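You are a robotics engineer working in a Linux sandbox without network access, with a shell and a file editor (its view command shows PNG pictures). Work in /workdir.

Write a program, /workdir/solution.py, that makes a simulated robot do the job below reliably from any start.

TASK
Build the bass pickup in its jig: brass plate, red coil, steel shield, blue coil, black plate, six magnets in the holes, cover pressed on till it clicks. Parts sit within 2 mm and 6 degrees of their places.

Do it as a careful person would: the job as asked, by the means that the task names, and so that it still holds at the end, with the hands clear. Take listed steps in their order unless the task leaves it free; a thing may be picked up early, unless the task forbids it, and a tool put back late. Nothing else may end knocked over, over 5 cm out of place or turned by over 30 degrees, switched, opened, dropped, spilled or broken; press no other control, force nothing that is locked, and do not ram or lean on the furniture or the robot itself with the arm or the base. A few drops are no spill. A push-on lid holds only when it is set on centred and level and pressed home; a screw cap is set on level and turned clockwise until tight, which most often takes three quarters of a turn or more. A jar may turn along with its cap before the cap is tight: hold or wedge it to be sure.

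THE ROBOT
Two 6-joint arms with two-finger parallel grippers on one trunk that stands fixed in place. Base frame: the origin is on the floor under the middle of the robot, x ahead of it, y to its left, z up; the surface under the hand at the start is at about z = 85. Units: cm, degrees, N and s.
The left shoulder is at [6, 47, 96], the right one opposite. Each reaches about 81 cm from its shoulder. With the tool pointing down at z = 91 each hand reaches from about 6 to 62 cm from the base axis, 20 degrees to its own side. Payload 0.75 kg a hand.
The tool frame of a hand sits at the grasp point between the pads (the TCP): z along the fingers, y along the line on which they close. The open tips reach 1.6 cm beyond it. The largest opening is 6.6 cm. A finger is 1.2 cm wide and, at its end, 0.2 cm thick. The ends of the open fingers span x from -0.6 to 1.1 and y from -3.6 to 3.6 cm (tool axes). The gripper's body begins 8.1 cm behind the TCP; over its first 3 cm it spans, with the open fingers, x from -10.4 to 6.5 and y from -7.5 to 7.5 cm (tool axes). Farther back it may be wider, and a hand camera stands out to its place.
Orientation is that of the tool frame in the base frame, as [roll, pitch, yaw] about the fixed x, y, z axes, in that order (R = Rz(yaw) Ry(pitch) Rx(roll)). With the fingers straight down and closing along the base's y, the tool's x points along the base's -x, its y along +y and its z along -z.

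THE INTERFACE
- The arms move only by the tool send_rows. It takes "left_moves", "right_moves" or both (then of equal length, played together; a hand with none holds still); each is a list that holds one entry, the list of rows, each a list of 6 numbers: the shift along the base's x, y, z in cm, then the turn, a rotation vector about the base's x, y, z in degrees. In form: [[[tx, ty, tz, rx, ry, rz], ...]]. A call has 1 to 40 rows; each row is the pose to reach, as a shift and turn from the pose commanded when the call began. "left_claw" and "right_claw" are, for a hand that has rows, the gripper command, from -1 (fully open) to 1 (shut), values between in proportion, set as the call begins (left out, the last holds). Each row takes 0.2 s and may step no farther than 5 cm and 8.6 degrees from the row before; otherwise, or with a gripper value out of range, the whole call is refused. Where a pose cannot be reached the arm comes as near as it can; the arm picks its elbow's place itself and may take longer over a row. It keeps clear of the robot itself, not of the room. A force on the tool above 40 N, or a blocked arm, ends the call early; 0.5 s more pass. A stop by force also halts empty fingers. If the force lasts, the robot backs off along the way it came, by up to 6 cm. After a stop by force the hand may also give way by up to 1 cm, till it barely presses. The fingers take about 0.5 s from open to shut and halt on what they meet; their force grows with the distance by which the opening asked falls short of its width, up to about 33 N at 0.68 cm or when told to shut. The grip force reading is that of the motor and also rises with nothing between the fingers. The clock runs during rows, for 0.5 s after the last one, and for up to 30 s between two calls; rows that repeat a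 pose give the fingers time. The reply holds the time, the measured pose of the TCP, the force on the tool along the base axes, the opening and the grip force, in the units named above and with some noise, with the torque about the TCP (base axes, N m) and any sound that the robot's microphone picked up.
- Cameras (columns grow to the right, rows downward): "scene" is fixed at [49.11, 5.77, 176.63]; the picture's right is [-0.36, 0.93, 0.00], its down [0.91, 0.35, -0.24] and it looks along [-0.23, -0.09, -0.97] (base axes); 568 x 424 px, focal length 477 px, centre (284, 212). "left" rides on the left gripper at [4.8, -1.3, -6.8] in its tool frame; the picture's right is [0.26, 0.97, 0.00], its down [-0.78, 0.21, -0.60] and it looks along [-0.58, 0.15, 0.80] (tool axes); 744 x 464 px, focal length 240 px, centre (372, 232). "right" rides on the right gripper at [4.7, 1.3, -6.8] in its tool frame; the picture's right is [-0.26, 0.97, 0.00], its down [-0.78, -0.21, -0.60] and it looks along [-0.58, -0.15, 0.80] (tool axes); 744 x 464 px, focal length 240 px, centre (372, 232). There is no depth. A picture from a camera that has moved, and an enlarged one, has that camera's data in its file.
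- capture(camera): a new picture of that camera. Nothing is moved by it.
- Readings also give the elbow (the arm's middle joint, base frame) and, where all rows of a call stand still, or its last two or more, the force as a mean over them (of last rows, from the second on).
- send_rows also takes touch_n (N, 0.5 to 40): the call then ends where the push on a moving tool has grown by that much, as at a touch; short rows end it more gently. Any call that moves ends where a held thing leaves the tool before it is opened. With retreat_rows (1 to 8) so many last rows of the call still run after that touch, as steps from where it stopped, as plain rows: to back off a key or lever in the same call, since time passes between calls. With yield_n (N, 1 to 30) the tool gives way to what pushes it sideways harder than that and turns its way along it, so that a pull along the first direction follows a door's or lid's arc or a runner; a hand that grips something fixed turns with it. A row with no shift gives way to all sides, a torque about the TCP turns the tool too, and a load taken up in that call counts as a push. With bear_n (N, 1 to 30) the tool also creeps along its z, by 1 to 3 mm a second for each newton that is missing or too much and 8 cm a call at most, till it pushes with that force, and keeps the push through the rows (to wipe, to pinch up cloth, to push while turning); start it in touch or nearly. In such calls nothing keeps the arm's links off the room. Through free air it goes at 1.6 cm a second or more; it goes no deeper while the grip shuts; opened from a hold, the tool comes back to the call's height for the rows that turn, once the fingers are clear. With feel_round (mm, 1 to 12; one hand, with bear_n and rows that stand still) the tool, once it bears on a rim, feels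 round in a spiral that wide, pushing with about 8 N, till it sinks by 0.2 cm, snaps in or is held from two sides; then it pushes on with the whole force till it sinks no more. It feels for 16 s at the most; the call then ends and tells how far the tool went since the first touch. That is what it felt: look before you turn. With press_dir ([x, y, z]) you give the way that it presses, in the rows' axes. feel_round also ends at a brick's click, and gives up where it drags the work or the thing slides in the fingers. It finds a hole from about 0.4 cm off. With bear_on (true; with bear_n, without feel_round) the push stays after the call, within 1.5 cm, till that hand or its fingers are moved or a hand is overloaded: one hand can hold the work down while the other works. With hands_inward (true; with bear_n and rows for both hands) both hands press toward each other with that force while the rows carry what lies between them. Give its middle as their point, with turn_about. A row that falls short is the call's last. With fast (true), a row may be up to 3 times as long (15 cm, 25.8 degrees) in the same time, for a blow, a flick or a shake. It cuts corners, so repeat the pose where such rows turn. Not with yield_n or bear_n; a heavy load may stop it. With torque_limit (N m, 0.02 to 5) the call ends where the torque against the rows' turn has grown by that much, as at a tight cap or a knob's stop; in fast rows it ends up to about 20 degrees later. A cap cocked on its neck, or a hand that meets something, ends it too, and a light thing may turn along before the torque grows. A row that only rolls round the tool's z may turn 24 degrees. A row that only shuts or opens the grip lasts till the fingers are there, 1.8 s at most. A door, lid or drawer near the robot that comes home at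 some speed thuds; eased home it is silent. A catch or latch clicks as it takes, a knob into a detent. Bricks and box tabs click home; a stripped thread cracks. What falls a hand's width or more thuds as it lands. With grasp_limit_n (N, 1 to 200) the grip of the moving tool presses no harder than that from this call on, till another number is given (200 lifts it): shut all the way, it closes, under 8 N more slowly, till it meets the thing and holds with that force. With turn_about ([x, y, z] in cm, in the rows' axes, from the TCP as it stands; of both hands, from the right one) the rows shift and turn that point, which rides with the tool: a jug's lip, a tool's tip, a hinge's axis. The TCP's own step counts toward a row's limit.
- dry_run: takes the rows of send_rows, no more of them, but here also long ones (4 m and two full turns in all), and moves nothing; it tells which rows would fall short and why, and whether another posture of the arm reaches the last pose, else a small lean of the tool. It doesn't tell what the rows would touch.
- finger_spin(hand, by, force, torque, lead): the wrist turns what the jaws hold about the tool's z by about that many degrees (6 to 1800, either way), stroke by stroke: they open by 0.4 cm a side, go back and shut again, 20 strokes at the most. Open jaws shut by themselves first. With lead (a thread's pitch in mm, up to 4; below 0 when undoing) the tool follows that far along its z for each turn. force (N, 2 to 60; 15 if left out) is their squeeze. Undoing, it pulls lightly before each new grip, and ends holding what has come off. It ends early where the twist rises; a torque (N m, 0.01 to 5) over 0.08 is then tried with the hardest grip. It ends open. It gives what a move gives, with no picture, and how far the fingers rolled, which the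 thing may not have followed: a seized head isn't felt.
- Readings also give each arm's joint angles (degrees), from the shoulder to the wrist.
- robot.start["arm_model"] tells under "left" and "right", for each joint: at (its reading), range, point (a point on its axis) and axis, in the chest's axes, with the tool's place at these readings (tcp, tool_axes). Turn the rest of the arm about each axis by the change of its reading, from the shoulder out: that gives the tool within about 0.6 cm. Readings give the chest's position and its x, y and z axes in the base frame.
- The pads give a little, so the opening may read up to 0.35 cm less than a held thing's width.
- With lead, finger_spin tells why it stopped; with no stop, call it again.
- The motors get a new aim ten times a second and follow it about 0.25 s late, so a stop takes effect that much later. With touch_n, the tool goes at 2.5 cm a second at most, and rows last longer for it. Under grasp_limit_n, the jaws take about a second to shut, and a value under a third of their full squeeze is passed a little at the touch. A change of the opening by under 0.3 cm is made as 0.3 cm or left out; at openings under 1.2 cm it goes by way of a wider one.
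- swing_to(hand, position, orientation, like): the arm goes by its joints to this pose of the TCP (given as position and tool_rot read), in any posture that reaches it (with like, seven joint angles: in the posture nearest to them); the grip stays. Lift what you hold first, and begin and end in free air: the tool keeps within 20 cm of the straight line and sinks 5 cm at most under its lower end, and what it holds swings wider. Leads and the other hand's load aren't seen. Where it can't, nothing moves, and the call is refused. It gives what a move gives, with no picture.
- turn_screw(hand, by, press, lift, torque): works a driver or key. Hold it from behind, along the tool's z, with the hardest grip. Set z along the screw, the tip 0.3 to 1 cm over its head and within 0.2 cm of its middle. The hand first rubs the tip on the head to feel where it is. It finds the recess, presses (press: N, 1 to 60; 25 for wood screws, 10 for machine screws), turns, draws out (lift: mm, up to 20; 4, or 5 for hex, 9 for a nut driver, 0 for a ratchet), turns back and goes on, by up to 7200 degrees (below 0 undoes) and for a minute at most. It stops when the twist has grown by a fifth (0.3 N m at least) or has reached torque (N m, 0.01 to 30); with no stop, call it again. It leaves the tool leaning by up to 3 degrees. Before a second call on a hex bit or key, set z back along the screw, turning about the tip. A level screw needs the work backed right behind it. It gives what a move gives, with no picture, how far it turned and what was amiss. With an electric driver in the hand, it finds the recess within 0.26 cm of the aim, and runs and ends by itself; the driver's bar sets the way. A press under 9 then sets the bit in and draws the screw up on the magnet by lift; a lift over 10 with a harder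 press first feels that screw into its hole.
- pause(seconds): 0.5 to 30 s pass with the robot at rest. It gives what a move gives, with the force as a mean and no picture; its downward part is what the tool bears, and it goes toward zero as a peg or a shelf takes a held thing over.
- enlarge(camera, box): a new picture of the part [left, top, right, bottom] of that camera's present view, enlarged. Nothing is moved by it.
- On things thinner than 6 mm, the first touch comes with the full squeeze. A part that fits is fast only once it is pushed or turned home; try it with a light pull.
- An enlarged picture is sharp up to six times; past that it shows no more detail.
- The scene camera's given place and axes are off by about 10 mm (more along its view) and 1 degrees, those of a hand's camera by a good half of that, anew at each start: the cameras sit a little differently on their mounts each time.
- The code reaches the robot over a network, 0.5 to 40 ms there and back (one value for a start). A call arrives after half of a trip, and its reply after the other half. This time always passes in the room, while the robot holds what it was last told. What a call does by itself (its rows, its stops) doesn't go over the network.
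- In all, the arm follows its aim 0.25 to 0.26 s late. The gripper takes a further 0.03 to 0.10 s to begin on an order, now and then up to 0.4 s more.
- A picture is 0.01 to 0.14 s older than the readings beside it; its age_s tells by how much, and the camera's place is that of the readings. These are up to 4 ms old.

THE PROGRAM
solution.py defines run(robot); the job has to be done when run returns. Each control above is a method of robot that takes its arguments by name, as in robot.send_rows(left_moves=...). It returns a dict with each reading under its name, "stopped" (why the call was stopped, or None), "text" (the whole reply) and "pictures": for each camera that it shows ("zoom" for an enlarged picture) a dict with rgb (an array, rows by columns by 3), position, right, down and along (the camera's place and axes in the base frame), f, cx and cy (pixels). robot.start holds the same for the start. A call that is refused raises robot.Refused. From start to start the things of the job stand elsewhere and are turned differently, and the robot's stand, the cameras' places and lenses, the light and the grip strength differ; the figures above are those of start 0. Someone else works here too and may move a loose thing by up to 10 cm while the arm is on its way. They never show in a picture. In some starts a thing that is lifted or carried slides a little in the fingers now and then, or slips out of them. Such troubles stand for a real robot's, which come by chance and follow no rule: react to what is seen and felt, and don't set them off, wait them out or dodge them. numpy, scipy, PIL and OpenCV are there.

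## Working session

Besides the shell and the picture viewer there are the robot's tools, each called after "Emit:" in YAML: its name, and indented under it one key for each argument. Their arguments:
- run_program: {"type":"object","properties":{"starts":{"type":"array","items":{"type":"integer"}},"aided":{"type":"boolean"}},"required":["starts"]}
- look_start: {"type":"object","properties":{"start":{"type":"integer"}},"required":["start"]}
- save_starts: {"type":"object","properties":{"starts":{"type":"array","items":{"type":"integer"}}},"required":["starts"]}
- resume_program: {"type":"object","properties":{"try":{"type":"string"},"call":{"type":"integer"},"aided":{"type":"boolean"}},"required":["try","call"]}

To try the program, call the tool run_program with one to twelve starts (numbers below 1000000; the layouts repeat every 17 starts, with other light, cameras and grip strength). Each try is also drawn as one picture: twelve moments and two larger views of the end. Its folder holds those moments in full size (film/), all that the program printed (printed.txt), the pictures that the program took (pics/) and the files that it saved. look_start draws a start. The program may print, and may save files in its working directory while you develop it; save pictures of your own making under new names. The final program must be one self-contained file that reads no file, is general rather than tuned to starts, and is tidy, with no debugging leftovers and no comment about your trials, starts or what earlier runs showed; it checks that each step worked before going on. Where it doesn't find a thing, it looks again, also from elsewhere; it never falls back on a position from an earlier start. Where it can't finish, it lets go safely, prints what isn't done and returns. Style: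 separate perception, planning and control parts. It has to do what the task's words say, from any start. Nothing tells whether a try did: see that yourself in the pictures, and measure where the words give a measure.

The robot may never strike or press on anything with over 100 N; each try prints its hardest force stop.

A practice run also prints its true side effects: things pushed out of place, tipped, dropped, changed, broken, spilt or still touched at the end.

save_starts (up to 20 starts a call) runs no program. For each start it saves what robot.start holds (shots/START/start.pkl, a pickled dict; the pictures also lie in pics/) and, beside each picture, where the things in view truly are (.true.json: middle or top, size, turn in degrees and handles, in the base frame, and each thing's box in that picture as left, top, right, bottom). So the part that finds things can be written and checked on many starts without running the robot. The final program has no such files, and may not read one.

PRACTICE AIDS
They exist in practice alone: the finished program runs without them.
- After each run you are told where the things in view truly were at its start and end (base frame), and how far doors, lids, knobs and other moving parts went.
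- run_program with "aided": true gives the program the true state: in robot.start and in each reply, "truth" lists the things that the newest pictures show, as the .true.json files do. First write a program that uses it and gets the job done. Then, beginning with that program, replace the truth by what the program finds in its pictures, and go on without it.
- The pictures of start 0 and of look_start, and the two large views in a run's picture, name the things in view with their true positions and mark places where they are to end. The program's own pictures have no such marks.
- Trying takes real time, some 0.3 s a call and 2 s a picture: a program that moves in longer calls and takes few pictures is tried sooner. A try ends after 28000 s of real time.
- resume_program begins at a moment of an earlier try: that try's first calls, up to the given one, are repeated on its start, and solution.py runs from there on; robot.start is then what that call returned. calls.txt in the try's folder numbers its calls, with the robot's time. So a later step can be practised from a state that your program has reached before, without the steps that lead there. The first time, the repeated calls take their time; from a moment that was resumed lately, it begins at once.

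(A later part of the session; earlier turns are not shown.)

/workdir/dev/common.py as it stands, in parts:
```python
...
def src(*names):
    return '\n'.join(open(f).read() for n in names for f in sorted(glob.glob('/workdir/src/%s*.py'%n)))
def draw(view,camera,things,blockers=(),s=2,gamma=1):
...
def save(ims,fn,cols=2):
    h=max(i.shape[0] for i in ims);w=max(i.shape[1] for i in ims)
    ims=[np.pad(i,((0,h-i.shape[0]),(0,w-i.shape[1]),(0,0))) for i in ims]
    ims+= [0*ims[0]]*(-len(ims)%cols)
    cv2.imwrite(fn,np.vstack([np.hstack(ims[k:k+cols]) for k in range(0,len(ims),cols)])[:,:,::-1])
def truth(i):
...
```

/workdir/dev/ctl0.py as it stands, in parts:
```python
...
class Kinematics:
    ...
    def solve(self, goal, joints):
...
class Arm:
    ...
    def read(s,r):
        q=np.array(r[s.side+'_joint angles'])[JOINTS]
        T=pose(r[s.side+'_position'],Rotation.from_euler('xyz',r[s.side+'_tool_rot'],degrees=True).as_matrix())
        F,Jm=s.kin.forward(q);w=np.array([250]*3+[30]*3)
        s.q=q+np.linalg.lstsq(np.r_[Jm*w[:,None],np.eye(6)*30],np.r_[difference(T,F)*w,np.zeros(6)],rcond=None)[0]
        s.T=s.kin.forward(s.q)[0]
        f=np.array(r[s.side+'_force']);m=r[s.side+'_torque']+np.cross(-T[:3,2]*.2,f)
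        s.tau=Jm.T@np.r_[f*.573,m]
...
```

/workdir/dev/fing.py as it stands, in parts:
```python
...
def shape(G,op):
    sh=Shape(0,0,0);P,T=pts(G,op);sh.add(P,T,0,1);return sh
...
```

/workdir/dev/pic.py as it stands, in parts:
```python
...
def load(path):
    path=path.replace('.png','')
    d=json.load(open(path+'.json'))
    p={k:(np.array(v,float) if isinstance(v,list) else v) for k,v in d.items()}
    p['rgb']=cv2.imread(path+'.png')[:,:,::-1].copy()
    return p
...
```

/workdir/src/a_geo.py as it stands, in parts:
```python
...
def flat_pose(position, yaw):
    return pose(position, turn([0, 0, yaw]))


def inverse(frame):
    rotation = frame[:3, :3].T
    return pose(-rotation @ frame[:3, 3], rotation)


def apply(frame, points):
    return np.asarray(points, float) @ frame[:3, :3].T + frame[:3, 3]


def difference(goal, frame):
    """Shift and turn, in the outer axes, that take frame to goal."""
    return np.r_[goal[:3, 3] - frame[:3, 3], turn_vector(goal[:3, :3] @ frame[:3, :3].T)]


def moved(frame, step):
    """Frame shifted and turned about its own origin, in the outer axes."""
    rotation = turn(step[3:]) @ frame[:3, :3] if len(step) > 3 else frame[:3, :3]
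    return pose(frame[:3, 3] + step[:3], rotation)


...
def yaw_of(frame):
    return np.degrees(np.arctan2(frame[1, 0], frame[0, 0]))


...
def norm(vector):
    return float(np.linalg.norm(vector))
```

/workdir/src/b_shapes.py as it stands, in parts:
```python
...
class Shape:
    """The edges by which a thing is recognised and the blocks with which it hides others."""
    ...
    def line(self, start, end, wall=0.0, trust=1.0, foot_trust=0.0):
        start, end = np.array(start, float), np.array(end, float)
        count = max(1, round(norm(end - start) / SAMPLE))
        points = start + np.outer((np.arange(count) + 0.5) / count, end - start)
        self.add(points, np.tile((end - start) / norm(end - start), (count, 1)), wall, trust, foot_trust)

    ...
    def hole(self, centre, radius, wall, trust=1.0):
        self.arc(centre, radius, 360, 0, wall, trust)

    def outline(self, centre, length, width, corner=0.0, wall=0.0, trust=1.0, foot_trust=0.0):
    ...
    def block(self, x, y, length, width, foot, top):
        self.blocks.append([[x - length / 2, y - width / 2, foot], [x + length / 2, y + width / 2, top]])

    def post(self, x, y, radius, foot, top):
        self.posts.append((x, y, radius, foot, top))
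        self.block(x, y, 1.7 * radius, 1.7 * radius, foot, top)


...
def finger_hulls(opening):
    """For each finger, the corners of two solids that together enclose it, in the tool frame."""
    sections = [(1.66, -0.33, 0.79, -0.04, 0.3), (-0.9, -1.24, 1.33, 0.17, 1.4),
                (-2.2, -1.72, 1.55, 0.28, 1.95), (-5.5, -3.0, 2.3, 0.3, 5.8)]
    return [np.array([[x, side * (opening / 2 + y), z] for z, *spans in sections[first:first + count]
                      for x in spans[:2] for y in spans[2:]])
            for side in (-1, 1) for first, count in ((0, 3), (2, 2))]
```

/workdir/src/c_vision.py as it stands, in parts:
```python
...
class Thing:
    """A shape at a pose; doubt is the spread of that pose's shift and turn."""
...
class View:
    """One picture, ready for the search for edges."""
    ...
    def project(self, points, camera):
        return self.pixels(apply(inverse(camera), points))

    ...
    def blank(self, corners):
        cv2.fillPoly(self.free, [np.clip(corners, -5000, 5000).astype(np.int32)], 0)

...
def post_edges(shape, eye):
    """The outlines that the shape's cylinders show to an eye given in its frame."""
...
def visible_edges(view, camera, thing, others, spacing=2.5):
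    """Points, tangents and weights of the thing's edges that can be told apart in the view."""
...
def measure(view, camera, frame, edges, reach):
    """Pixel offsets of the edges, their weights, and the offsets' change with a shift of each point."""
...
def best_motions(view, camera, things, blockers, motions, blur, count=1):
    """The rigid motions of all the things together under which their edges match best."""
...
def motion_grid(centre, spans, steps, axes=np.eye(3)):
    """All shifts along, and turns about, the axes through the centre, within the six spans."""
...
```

View /workdir/dev/a.png

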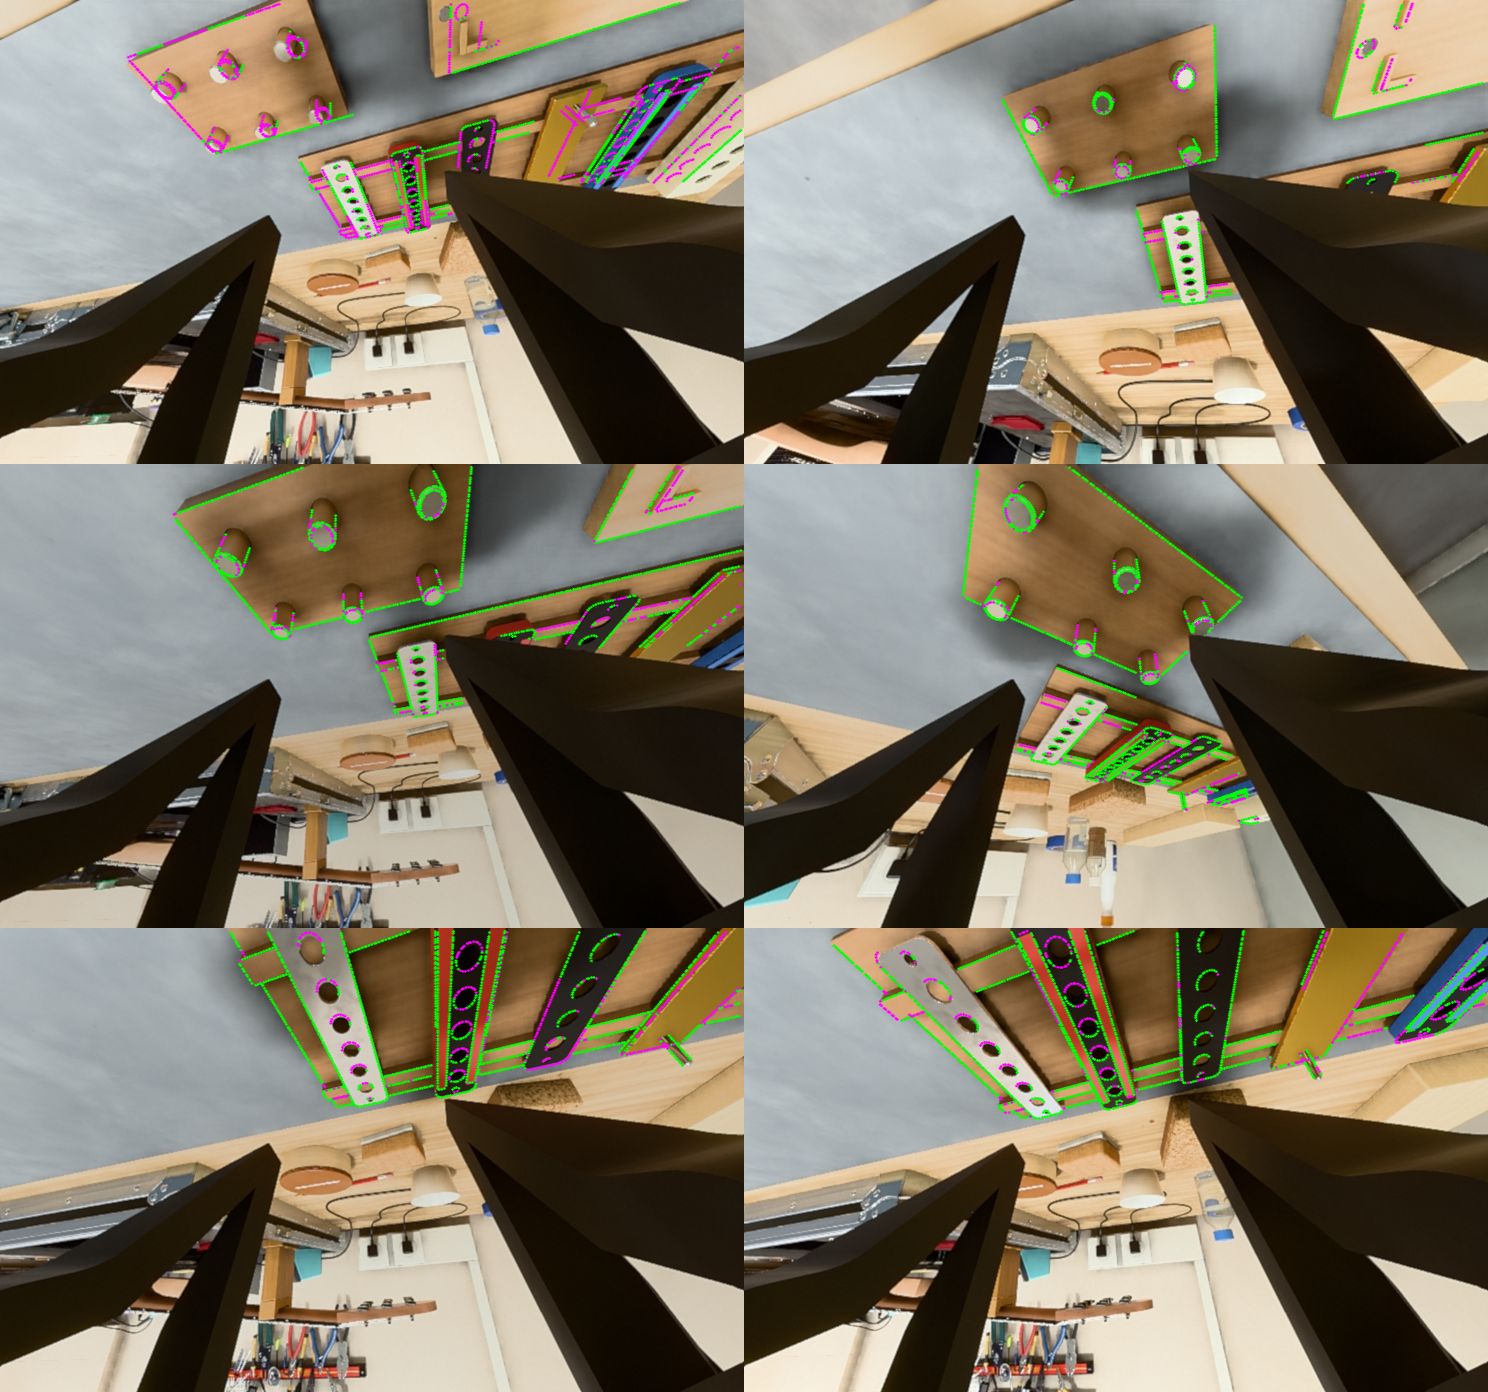

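View /workdir/dev/b.png

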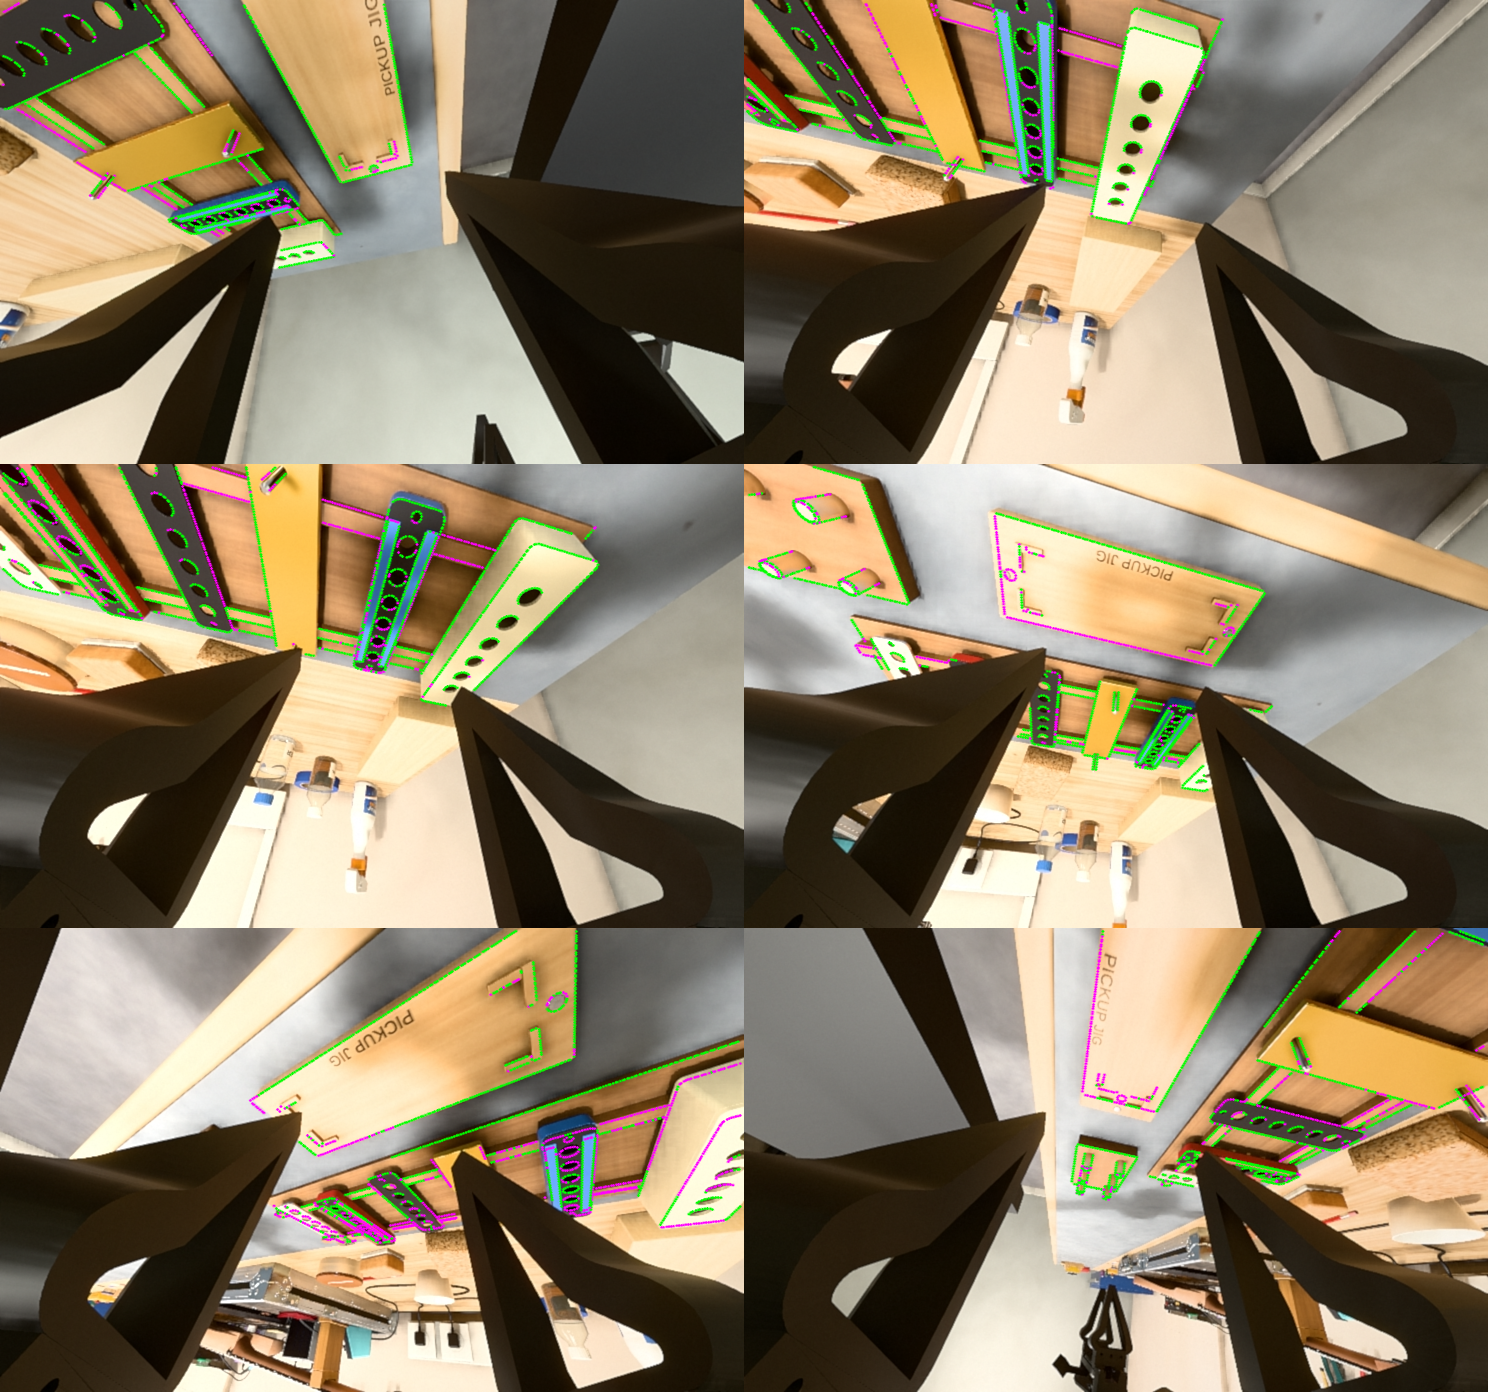

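```bash
cd /workdir && cat > dev/ba.py <<'E'
exec(open('dev/common.py').read());exec(src('a','b','c'))
import builtins
from scipy.spatial import cKDTree
np.set_printoptions(precision=2,suppress=True,linewidth=200)
CNT=[];MODE=[0,0]
def round(x,*a):
    if MODE[0]==1: CNT.append(builtins.round(x)); return CNT[-1]
    if MODE[0]==2: MODE[1]+=1; return CNT[MODE[1]-1]
    return builtins.round(x,*a)
G=dict(pitch=1.7,pinx=5.6,pinr=.19,magr=.475,magc=.08,ll=12.2,lw=2.7,lc=.5,hr=.51,phr=.23,sty=.97,stl=10.4,stw=.58,bl=13.2,bw=3.4,
 cl=13.,cw=3.4,cc=.3,chr=.53,jl=17.,jw=6.4,jh=1.,scx=7.87,scr=.35,sch=.03,fx=6.72,fy=1.77,ft=.4,fh=.3,fl=1.22,fw=1.22,rb=.4,ry=4.2,rw=1.,rl=38.,ml=11.6,mw=6.8,pl=38.,pw=13.6)
import os
if os.path.exists('dev/G.json'): G.update(json.load(open('dev/G.json')))
def build(G):
    g=type('g',(),G);S={};H=(np.arange(6)-2.5)*g.pitch
    def layer(h,ft=0,st=False):
        s=Shape(g.ll,g.lw,h);s.outline((0,0,h),g.ll,g.lw,g.lc,h,foot_trust=ft);s.block(0,0,g.ll,g.lw,0,h)
        for x in H:s.hole((x,0,h),g.hr,h)
        for d in(-1,1):
            s.hole((d*g.pinx,0,h),g.phr,h)
            if st:s.outline((0,d*g.sty,h),g.stl,g.stw)
        return s
    S['red coil']=S['blue coil']=layer(1.,0,True);S['steel shield']=layer(.2);S['black plate']=layer(.2,1)
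    s=S['brass plate']=Shape(13.2,3.4,.3);s.outline((0,0,.3),g.bl,g.bw,0,.3,foot_trust=.5);s.block(0,0,13.2,3.4,0,.3)
    for d in(-1,1):s.post(d*g.pinx,0,g.pinr,.3,2.65)
    s=S['cover']=Shape(13,3.4,2.7);s.outline((0,0,2.7),g.cl,g.cw,g.cc,2.7,foot_trust=.5);s.block(0,0,13,3.4,0,2.7)
    for x in H:s.hole((x,0,2.7),g.chr,.15)
    s=S['magnet']=Shape(1,1,2.8);s.arc((0,0,2.8-g.magc),g.magr,wall=2.7);s.arc((0,0,2.8),g.magr-g.magc,trust=.5);s.post(0,0,g.magr,.1,2.7)
    s=S['jig']=Shape(17,6.4,1);s.outline((0,0,g.jh),g.jl,g.jw,0,g.jh,foot_trust=.5);s.block(0,0,g.jl,g.jw,0,g.jh)
    for e in(-1,1):
        s.arc((e*g.scx,0,g.jh+g.sch),g.scr)
        for d in(-1,1):
            X,Y,t=g.fx,g.fy,g.ft
            c=np.array([[X,Y],[X,Y-g.fw],[X+t,Y-g.fw],[X+t,Y+t],[X-g.fl,Y+t],[X-g.fl,Y]])*[e,d]
            if e*d<0:c=c[::-1]
            for a,b in zip(c,np.roll(c,-1,0)):
                u=(b-a)/norm(b-a)*.05;s.line([*(a+u),g.jh+g.fh],[*(b-u),g.jh+g.fh],g.fh,1,1)
            s.block(e*(X+t/2),d*(Y+(t-g.fw)/2),t,g.fw+t,g.jh,g.jh+g.fh);s.block(e*(X-g.fl/2),d*(Y+t/2),g.fl,t,g.jh,g.jh+g.fh)
    s=S['parts rack']=Shape(38,13.6,1.3);s.outline((0,0,g.rb),g.pl,g.pw,0,g.rb,foot_trust=.5);s.block(0,0,38,13.6,0,g.rb)
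    for d in(-1,1):s.outline((0,d*g.ry,1.3),g.rl,g.rw,0,1.3-g.rb,.6,.6);s.block(0,d*g.ry,g.rl,g.rw,g.rb,1.3)
    s=S['magnet rack']=Shape(11.6,6.8,1.4);s.outline((0,0,1.4),g.ml,g.mw,0,1.4,foot_trust=.5);s.block(0,0,11.6,6.8,0,1.4)
    return S
P=pickle.load(open('runs/005_start0/pics.pkl','rb'));M=pickle.load(open('dev/m0.pkl','rb'))
W=truth(0)+[Thing('jig',flat_pose([34.68,4.12,85],-89.7))];W0=[t.frame for t in W]
def prep(p):
    v=View(p)
    for h in finger_hulls(p['opening']): v.blank(cv2.convexHull(v.project(h,M[p['side']]).astype(np.float32)))
    return v
idx=[0,5,6,7,32,33,34,35,36]+list(range(37,65))
V={i:prep(P[i]) for i in idx}
def setG():
    CNT.clear();MODE[0]=1;S=build(G);MODE[0]=0
    for t in W:t.shape=S[t.name]
    return S
S=setG()
if os.path.exists('dev/ba.pkl'):
    C,F=pickle.load(open('dev/ba.pkl','rb'))
    for t,f in zip(W,F):t.frame=f
else:
    C={}
    for i in idx:
        p=P[i];v=V[i];cam=moved(p['T'],np.array([.35,.3,0,-3,-2.8,0] if p['side']=='right' else [-.3,-.3,0,-.8,0,-1]))@M[p['side']]
        if p['tag'].endswith('z'): C[i]=C[i-1];continue
        ms=best_motions(v,cam,W,[],motion_grid(cam[:3,3],[.5,.5,.5,2,2,2],[.25,.25,.25,1,1,1]),3,4)
        best=None
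        for m in ms+[np.eye(4)]:
            c=fit([v],inverse(m)@cam,[.5,.5,.5,2,2,2],W,reaches=(7,5,4,2.5,2,1.5))
            sc=sum(t.seen*t.support for t in W)/sum(t.seen for t in W)
            if best is None or sc>best[0]: best=(sc,c)
        C[i]=best[1];print(i,'%.2f'%best[0],difference(C[i]@inverse(M[p['side']]),p['T']))
keys=list(G);nk=len(keys);nw=len(W);N=nk+3*nw+6*len(idx)
for reach in map(float,sys.argv[1:]):
    S=setG();SD=[]
    for k in keys:
        MODE[:]=2,0;SD.append(build({**G,k:G[k]+1e-3}));MODE[0]=0
    H=np.zeros((N,N));b=np.zeros(N);tot=good=0
    for ci,i in enumerate(idx):
        v=V[i];cam=C[i];rc=reach*(v.focal/240)**.5
        for ti,t in enumerate(W):
            if norm(t.frame[:3,3]-cam[:3,3])>24:continue
            e=visible_edges(v,cam,t,W)
            if not len(e[0]):continue
            eye=apply(inverse(t.frame),cam[:3,3]);full=lambda s:np.vstack([s.edges]+post_edges(s,eye))[:,:3]
            f0=full(t.shape);j=cKDTree(f0).query(e[0])[1]
            pts,off,w,sl=measure(v,cam,t.frame,e,rc)
            J=np.zeros((len(pts),N));sll=sl@t.frame[:3,:3]
            for k,s in enumerate(SD):
                if np.array_equal(s[t.name].edges,t.shape.edges) and s[t.name].posts==t.shape.posts:continue
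                J[:,k]=np.sum((full(s[t.name])[j]-f0[j])*sll,1)/1e-3
            J[:,nk+3*ti:nk+3*ti+3]=np.c_[sl[:,:2],np.radians(np.cross(pts-t.frame[:3,3],sl))[:,2]]
            o=nk+3*nw+6*ci;J[:,o:o+6]=-np.c_[sl,np.radians(np.cross(pts-cam[:3,3],sl))]
            tot+=len(w);good+=(w*(abs(off)<1)/e[2]).sum()
            w=w/(1+(off/(.5*rc))**2)**2/2
            H+=J.T@(J*w[:,None]);b+=J.T@(w*off)
    st=np.r_[np.full(nk,1/.3**2),np.concatenate([[1/.01**2,1/.01**2,1/.3**2] if t.name!='jig' else [1,1,1] for t in W]),np.tile([10,10,10,1,1,1],len(idx))]
    b[nk:nk+3*nw]+=st[nk:nk+3*nw]*np.concatenate([difference(f,t.frame)[[0,1,5]] for f,t in zip(W0,W)])
    x=np.linalg.solve(H+np.diag(st),b)
    for k,key in enumerate(keys):G[key]+=x[k]
    for ti,t in enumerate(W):d=x[nk+3*ti:nk+3*ti+3];t.frame=moved(t.frame,np.array([d[0],d[1],0,0,0,d[2]]))
    for ci,i in enumerate(idx):o=nk+3*nw+6*ci;C[i]=moved(C[i],x[o:o+6])
    print(reach,good/tot)
print({k:builtins.round(float(v),3) for k,v in G.items()});json.dump(G,open('dev/G.json','w'))
pickle.dump((C,[t.frame for t in W]),open('dev/ba.pkl','wb'))
for t,f in zip(W,W0):print(t.name,t.frame[:2,3],'%.2f'%yaw_of(t.frame),difference(t.frame,f)[[0,1,5]])
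setG()
for i in idx:
    p=P[i];d=difference(C[i]@inverse(M[p['side']]),p['T']);print(i,p['side'],d,p['T'][:3,:3].T@d[3:],p['q'])
sel=[int(a) for a in os.environ.get('SEL','33,34,63,62').split(',')]
save([draw(V[i],C[i],W,s=1) for i in sel],'dev/a.png')
E
time python dev/ba.py 6 5 4 4 3 3 2.5 2 2 2
```

```text
0 0.79 [ 0.39 -0.29  0.01 -4.85 -1.1  -0.4 ]
5 0.80 [ 0.43 -0.33 -0.01 -4.67 -1.06 -0.3 ]
6 0.68 [ 0.1   0.04 -1.14 -3.63 -2.94 -1.05]
7 0.64 [-0.14  0.09 -0.73 -4.45 -1.87 -0.48]
32 0.64 [ 0.16  0.12 -0.51 -2.49 -3.59 -0.84]
33 0.61 [ 0.01  0.24 -0.52 -2.1  -3.41 -0.03]
34 0.63 [ 0.12  0.48  0.09 -1.19 -4.16 -0.82]
35 0.64 [-0.15 -0.22 -1.27 -4.48 -2.42 -0.1 ]
36 0.65 [-0.63 -0.06 -0.97 -4.04 -1.78  0.66]
37 0.76 [ 0.37  0.31 -0.01 -2.5  -3.63 -0.81]
38 0.72 [ 0.42  0.03 -0.2  -4.27 -2.78 -0.59]
39 0.69 [ 0.44  0.48  0.11 -2.63 -3.2   0.12]
40 0.79 [ 0.24  0.08 -0.32 -3.41 -1.98  0.3 ]
41 0.71 [ 0.16 -0.12 -0.56 -4.36 -1.82  0.37]
42 0.78 [ 0.4  -0.1  -0.23 -4.05 -2.69 -0.08]
44 0.66 [ 0.29  0.52  0.16 -2.69 -2.77 -0.25]
45 0.68 [ 0.23  0.53  0.1  -2.39 -2.93  0.18]
47 0.70 [ 0.21  0.46  0.13 -2.21 -3.16 -0.83]
48 0.65 [ 0.16  0.52  0.11 -2.41 -2.97 -0.04]
50 0.71 [ 0.09  0.33  0.07 -2.   -3.34 -1.7 ]
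51 0.68 [ 0.11  0.37  0.1  -2.17 -3.32 -1.3 ]
53 0.70 [-0.2  -0.3  -0.01 -0.84  0.16 -0.98]
54 0.65 [-0.26 -0.3  -0.01 -0.63 -0.15 -0.87]
56 0.73 [-0.32 -0.3  -0.03 -0.64 -0.22 -1.26]
57 0.64 [-0.34 -0.32 -0.02 -0.56 -0.09 -1.13]
59 0.75 [-0.35 -0.33 -0.11 -0.5  -0.03 -1.25]
60 0.71 [-0.42 -0.35 -0.03 -0.5  -0.13 -1.06]
62 0.66 [-0.43 -0.45 -0.06 -0.79 -0.11 -1.1 ]
63 0.58 [-0.4  -0.21 -0.06 -0.94 -0.69 -1.08]
64 0.67 [-0.21 -0.15 -0.23 -1.62 -1.26 -0.68]
6.0 0.5860333446231711
5.0 0.7237062749328403
4.0 0.7666758537943136
4.0 0.778857807032212
3.0 0.7909004205769286
3.0 0.7940722586195815
2.5 0.7997160053810508
2.0 0.8025730716840748
2.0 0.8009012519174729
2.0 0.8015763347935904
{'pitch': 1.702, 'pinx': 5.602, 'pinr': 0.18, 'magr': 0.476, 'magc': 0.087, 'll': 12.225, 'lw': 2.686, 'lc': 0.554, 'hr': 0.493, 'phr': 0.215, 'sty': 0.971, 'stl': 10.417, 'stw': 0.583, 'bl': 13.19, 'bw': 3.422, 'cl': 13.048, 'cw': 3.392, 'cc': 0.321, 'chr': 0.519, 'jl': 17.031, 'jw': 6.409, 'jh': 1.255, 'scx': 7.805, 'scr': 0.332, 'sch': 0.095, 'fx': 6.736, 'fy': 1.861, 'ft': 0.182, 'fh': 0.113, 'fl': 1.198, 'fw': 1.33, 'rb': 0.524, 'ry': 4.184, 'rw': 0.969, 'rl': 37.912, 'ml': 11.595, 'mw': 6.791, 'pl': 37.888, 'pw': 13.589}
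brass plate [48.13  5.52] 0.62 [ 0.03  0.02 -0.38]
red coil [48.22 -7.31] 0.48 [ 0.02 -0.01 -0.52]
steel shield [ 48.29 -13.5 ] 0.36 [-0.01 -0.   -0.64]
blue coil [48.06 11.9 ] 0.61 [-0.04  0.   -0.39]
black plate [48.17 -1.12] 0.61 [-0.03 -0.02 -0.39]
magnet [ 33.21 -12.6 ] -90.00 [0.01 0.   0.  ]
magnet [ 33.2 -16.6] -90.00 [ 0.  0. -0.]
magnet [ 33.2 -20.6] -90.00 [-0.  0.  0.]
magnet [ 37.01 -12.61] -90.00 [ 0.01 -0.01  0.  ]
magnet [ 37.  -16.6] -90.00 [ 0. -0.  0.]
magnet [ 36.99 -20.6 ] -90.00 [-0.01 -0.    0.  ]
cover [48.01 18.5 ] 0.66 [ 0.01  0.   -0.34]
magnet rack [ 35.09 -16.6 ] -90.09 [-0.01  0.   -0.09]
parts rack [48.11  2.31] -89.46 [ 0.01  0.01 -0.46]
jig [34.63  4.  ] -89.97 [-0.05 -0.12 -0.27]
0 right [ 0.18 -0.23  0.03 -5.09 -1.8  -0.78] [ 5.08 -1.79  0.87] [ 24.    -7.4  114.11   0.81  74.14  23.47]
5 right [ 0.25 -0.21  0.11 -5.26 -1.62 -0.63] [ 5.25 -1.6   0.75] [ 24.    -7.39 114.48   0.78  74.12  23.47]
6 right [ 0.07  0.13 -1.03 -3.84 -2.78 -1.39] [3.15 3.81 0.25] [ 56.67  34.75  55.89  14.9   70.59 -35.79]
7 right [-0.03  0.1  -1.04 -3.94 -2.7  -0.7 ] [ 2.75  3.95 -0.4 ] [ 56.44  34.89  64.4   16.02  61.69 -39.1 ]
32 right [ 0.27  0.2  -0.34 -2.9  -2.4  -1.21] [3.93 0.39 0.12] [63.69 34.61 63.53 -5.59 66.69 19.8 ]
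33 right [ 0.13  0.3  -0.35 -2.31 -2.09 -0.38] [ 2.98  0.17 -0.97] [ 64.57  29.    76.14 -10.02  51.6   23.71]
34 right [ 0.24  0.6   0.07 -1.31 -3.81 -1.21] [ 1.72 -3.81  0.48] [ 70.09  38.67  58.86 -25.48  74.25  75.11]
35 right [-0.06 -0.13 -1.3  -4.49 -2.53 -0.33] [0.14 5.14 0.48] [ 52.15  38.44  60.64  29.19  73.1  -74.82]
36 right [-0.36  0.28 -1.16 -4.16 -1.85  0.29] [ 1.34  4.18 -1.24] [ 54.72  26.56  82.64  28.72  45.31 -51.49]
37 right [ 0.48  0.28  0.02 -2.33 -3.24 -1.03] [ 2.53 -3.24  0.29] [ 57.49  16.16  83.08 -13.99  71.79  60.6 ]
38 right [ 0.43  0.01 -0.2  -4.13 -2.65 -0.57] [ 4.13 -2.66  0.54] [46.19 13.89 91.37 -0.3  74.53 46.36]
39 right [ 0.46  0.45  0.1  -2.41 -3.05  0.04] [ 2.26 -3.04 -0.88] [ 53.79   7.96 106.01 -19.7   55.19  63.3 ]
40 right [ 0.24  0.08 -0.33 -3.43 -1.92  0.25] [ 3.6   1.09 -1.18] [ 46.03   7.75 107.33   0.61  50.45   0.38]
41 right [ 0.16 -0.13 -0.57 -4.29 -1.78  0.3 ] [ 1.69  4.29 -0.61] [ 40.58  10.84 103.24  13.79  58.61 -55.62]
42 right [ 0.4  -0.1  -0.24 -4.01 -2.61 -0.09] [4.68 0.97 0.09] [46.08 16.43 94.94  0.15 68.6   1.19]
43 right [ 0.4  -0.09 -0.24 -4.13 -2.63 -0.11] [4.78 1.04 0.11] [46.08 16.43 94.94  0.15 68.6   1.19]
44 right [ 0.21  0.52  0.13 -2.58 -3.07 -0.61] [ 2.63 -3.05 -0.56] [ 46.94  22.76  82.75 -21.37  58.35  55.01]
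45 right [ 0.21  0.55  0.1  -2.5  -2.85 -0.12] [ 2.34 -2.83 -0.94] [ 46.1   26.11  85.14 -22.59  53.23  56.77]
46 right [ 0.21  0.56  0.1  -2.64 -2.96 -0.14] [ 2.47 -2.94 -0.98] [ 46.1   26.11  85.14 -22.59  53.23  56.77]
47 right [ 0.16  0.49  0.12 -2.36 -3.5  -1.08] [ 2.6 -3.5  0. ] [ 51.6   32.29  66.06 -21.19  67.24  57.31]
48 right [ 0.17  0.52  0.12 -2.46 -3.12 -0.58] [ 2.49 -3.11 -0.47] [ 50.72  35.27  69.52 -21.99  61.24  58.8 ]
49 right [ 0.16  0.52  0.12 -2.42 -3.32 -0.52] [ 2.43 -3.31 -0.52] [ 50.72  35.27  69.52 -21.99  61.24  58.8 ]
50 right [ 0.04  0.35  0.07 -2.08 -3.58 -1.91] [ 2.69 -3.57  0.88] [ 55.68  46.65  40.98 -20.69  78.79  57.21]
51 right [ 0.1   0.36  0.08 -2.17 -3.68 -1.4 ] [ 2.56 -3.68  0.4 ] [ 54.76  48.09  45.92 -21.11  72.76  58.74]
52 right [ 0.1   0.36  0.06 -2.28 -3.76 -1.46] [ 2.68 -3.75  0.41] [ 54.76  48.09  45.92 -21.11  72.76  58.74]
53 left [-0.31 -0.34  0.01 -0.48 -0.46 -1.09] [ 0.81 -0.47  0.86] [ 40.79  17.03  87.07 -14.39  61.57  45.57]
54 left [-0.28 -0.28 -0.   -0.62 -0.4  -1.19] [ 1.05 -0.41  0.83] [ 41.03  19.13  94.53 -20.7   49.64  51.57]
55 left [-0.3  -0.3   0.03 -0.36 -0.44 -1.1 ] [ 0.77 -0.45  0.86] [ 41.03  19.13  94.53 -20.7   49.64  51.57]
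56 left [-0.36 -0.26 -0.02 -0.71 -0.43 -1.39] [ 1.14 -0.44  1.06] [ 46.92  26.55  73.21 -15.79  67.49  51.29]
57 left [-0.38 -0.3  -0.01 -0.59 -0.31 -1.35] [ 1.09 -0.33  0.98] [ 47.43  28.45  79.76 -21.8   57.08  56.71]
58 left [-0.36 -0.29 -0.06 -0.39 -0.53 -1.33] [ 0.9  -0.54  1.05] [ 47.43  28.45  79.76 -21.8   57.08  56.71]
59 left [-0.42 -0.28 -0.1  -0.6  -0.26 -1.37] [ 1.03 -0.27  1.09] [ 51.41  38.39  52.27 -16.08  77.41  53.11]
60 left [-0.4  -0.33 -0.03 -0.52 -0.28 -1.46] [ 1.08 -0.3   1.11] [ 51.91  38.77  61.35 -21.1   66.33  58.02]
61 left [-0.43 -0.33 -0.01 -0.49 -0.2  -1.26] [ 0.97 -0.22  0.94] [ 51.91  38.77  61.35 -21.1   66.33  58.02]
62 left [-0.34 -0.52 -0.02 -0.47  0.42 -1.09] [0.64 0.41 1.  ] [59.95 28.73 67.51 -8.78 79.68 61.27]
63 left [-0.33 -0.37 -0.01 -0.19 -0.21 -0.85] [ 0.18 -0.27  0.84] [57.28 24.24 81.57 -2.51 60.99 13.01]
64 left [-0.21 -0.26  0.01 -0.5  -1.04 -0.52] [-0.74 -0.48  0.92] [ 50.08  20.79  84.26  19.33  58.29 -48.04]
real	1m17.372s
user	2m6.706s
sys	0m1.268s
```

View /workdir/dev/a.png

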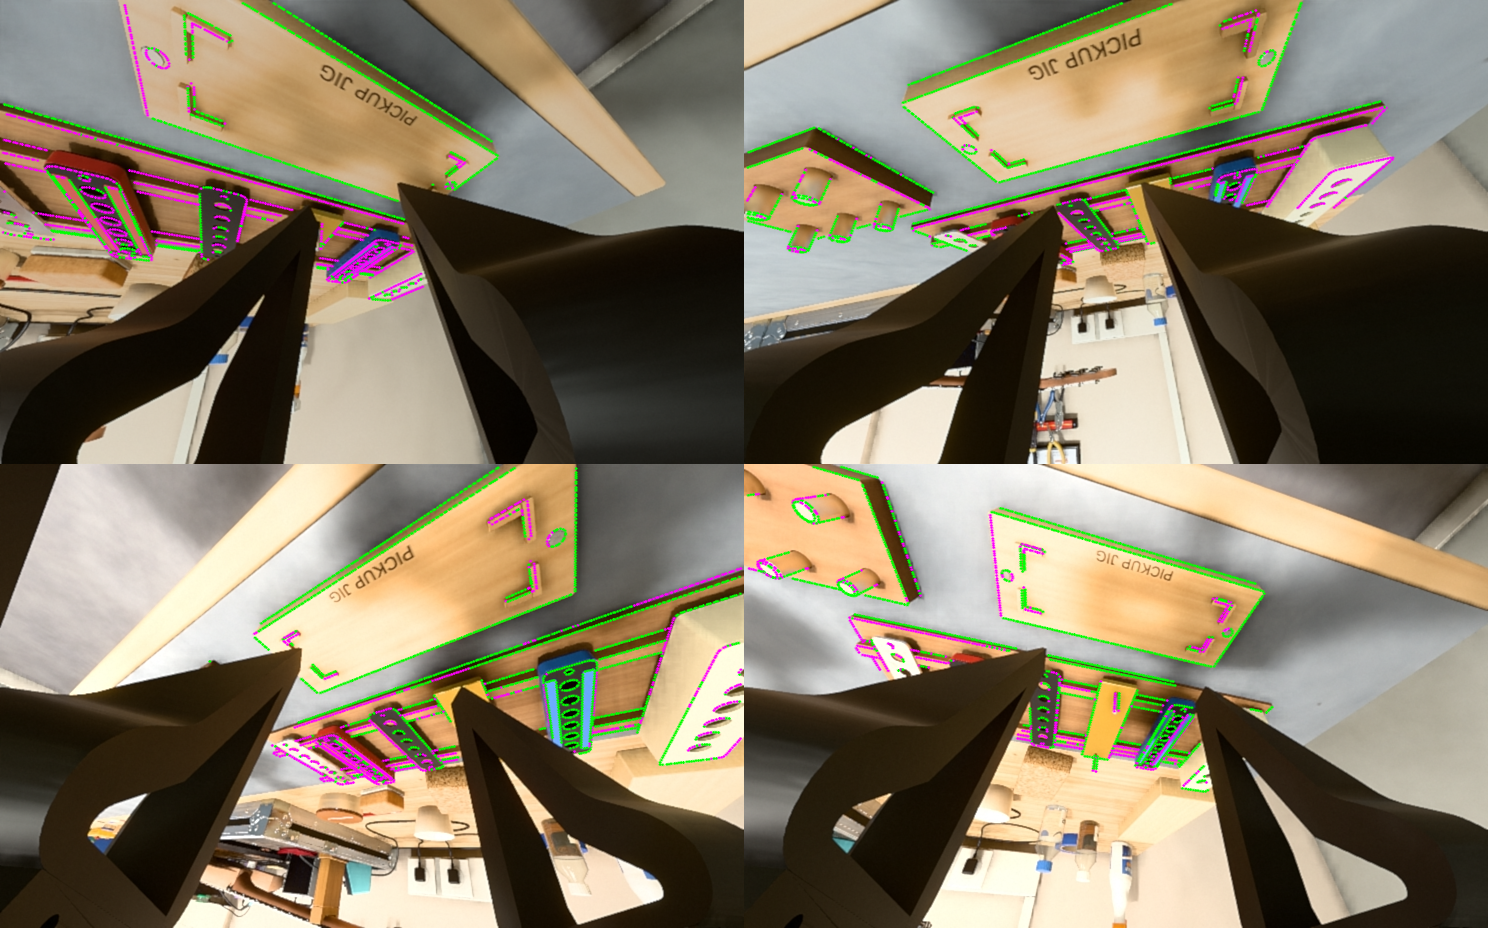

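```bash
cd /workdir && ls runs/004_start0/pics runs/006_start1/pics runs/007_start2/pics| grep -v json | tr '\n' ' '; python - <<'E'
exec(open('dev/common.py').read());exec(src('a','b','c'))
P=pickle.load(open('runs/005_start0/pics.pkl','rb'))
c=lambda i,x,y:cv2.resize(P[i]['rgb'][y:y+155,x:x+248],None,fx=3,fy=3,interpolation=cv2.INTER_CUBIC)
save([c(33,110,0),c(63,420,0),c(47,60,0),c(56,360,20),P[43]['rgb'],P[55]['rgb']],'dev/a.png')
E
```

```text
runs/004_start0/pics: 000_left.png 000_right.png 000_scene.png  runs/006_start1/pics: 000_left.png 000_right.png 000_scene.png  runs/007_start2/pics: 000_left.png 000_right.png 000_scene.png 
```

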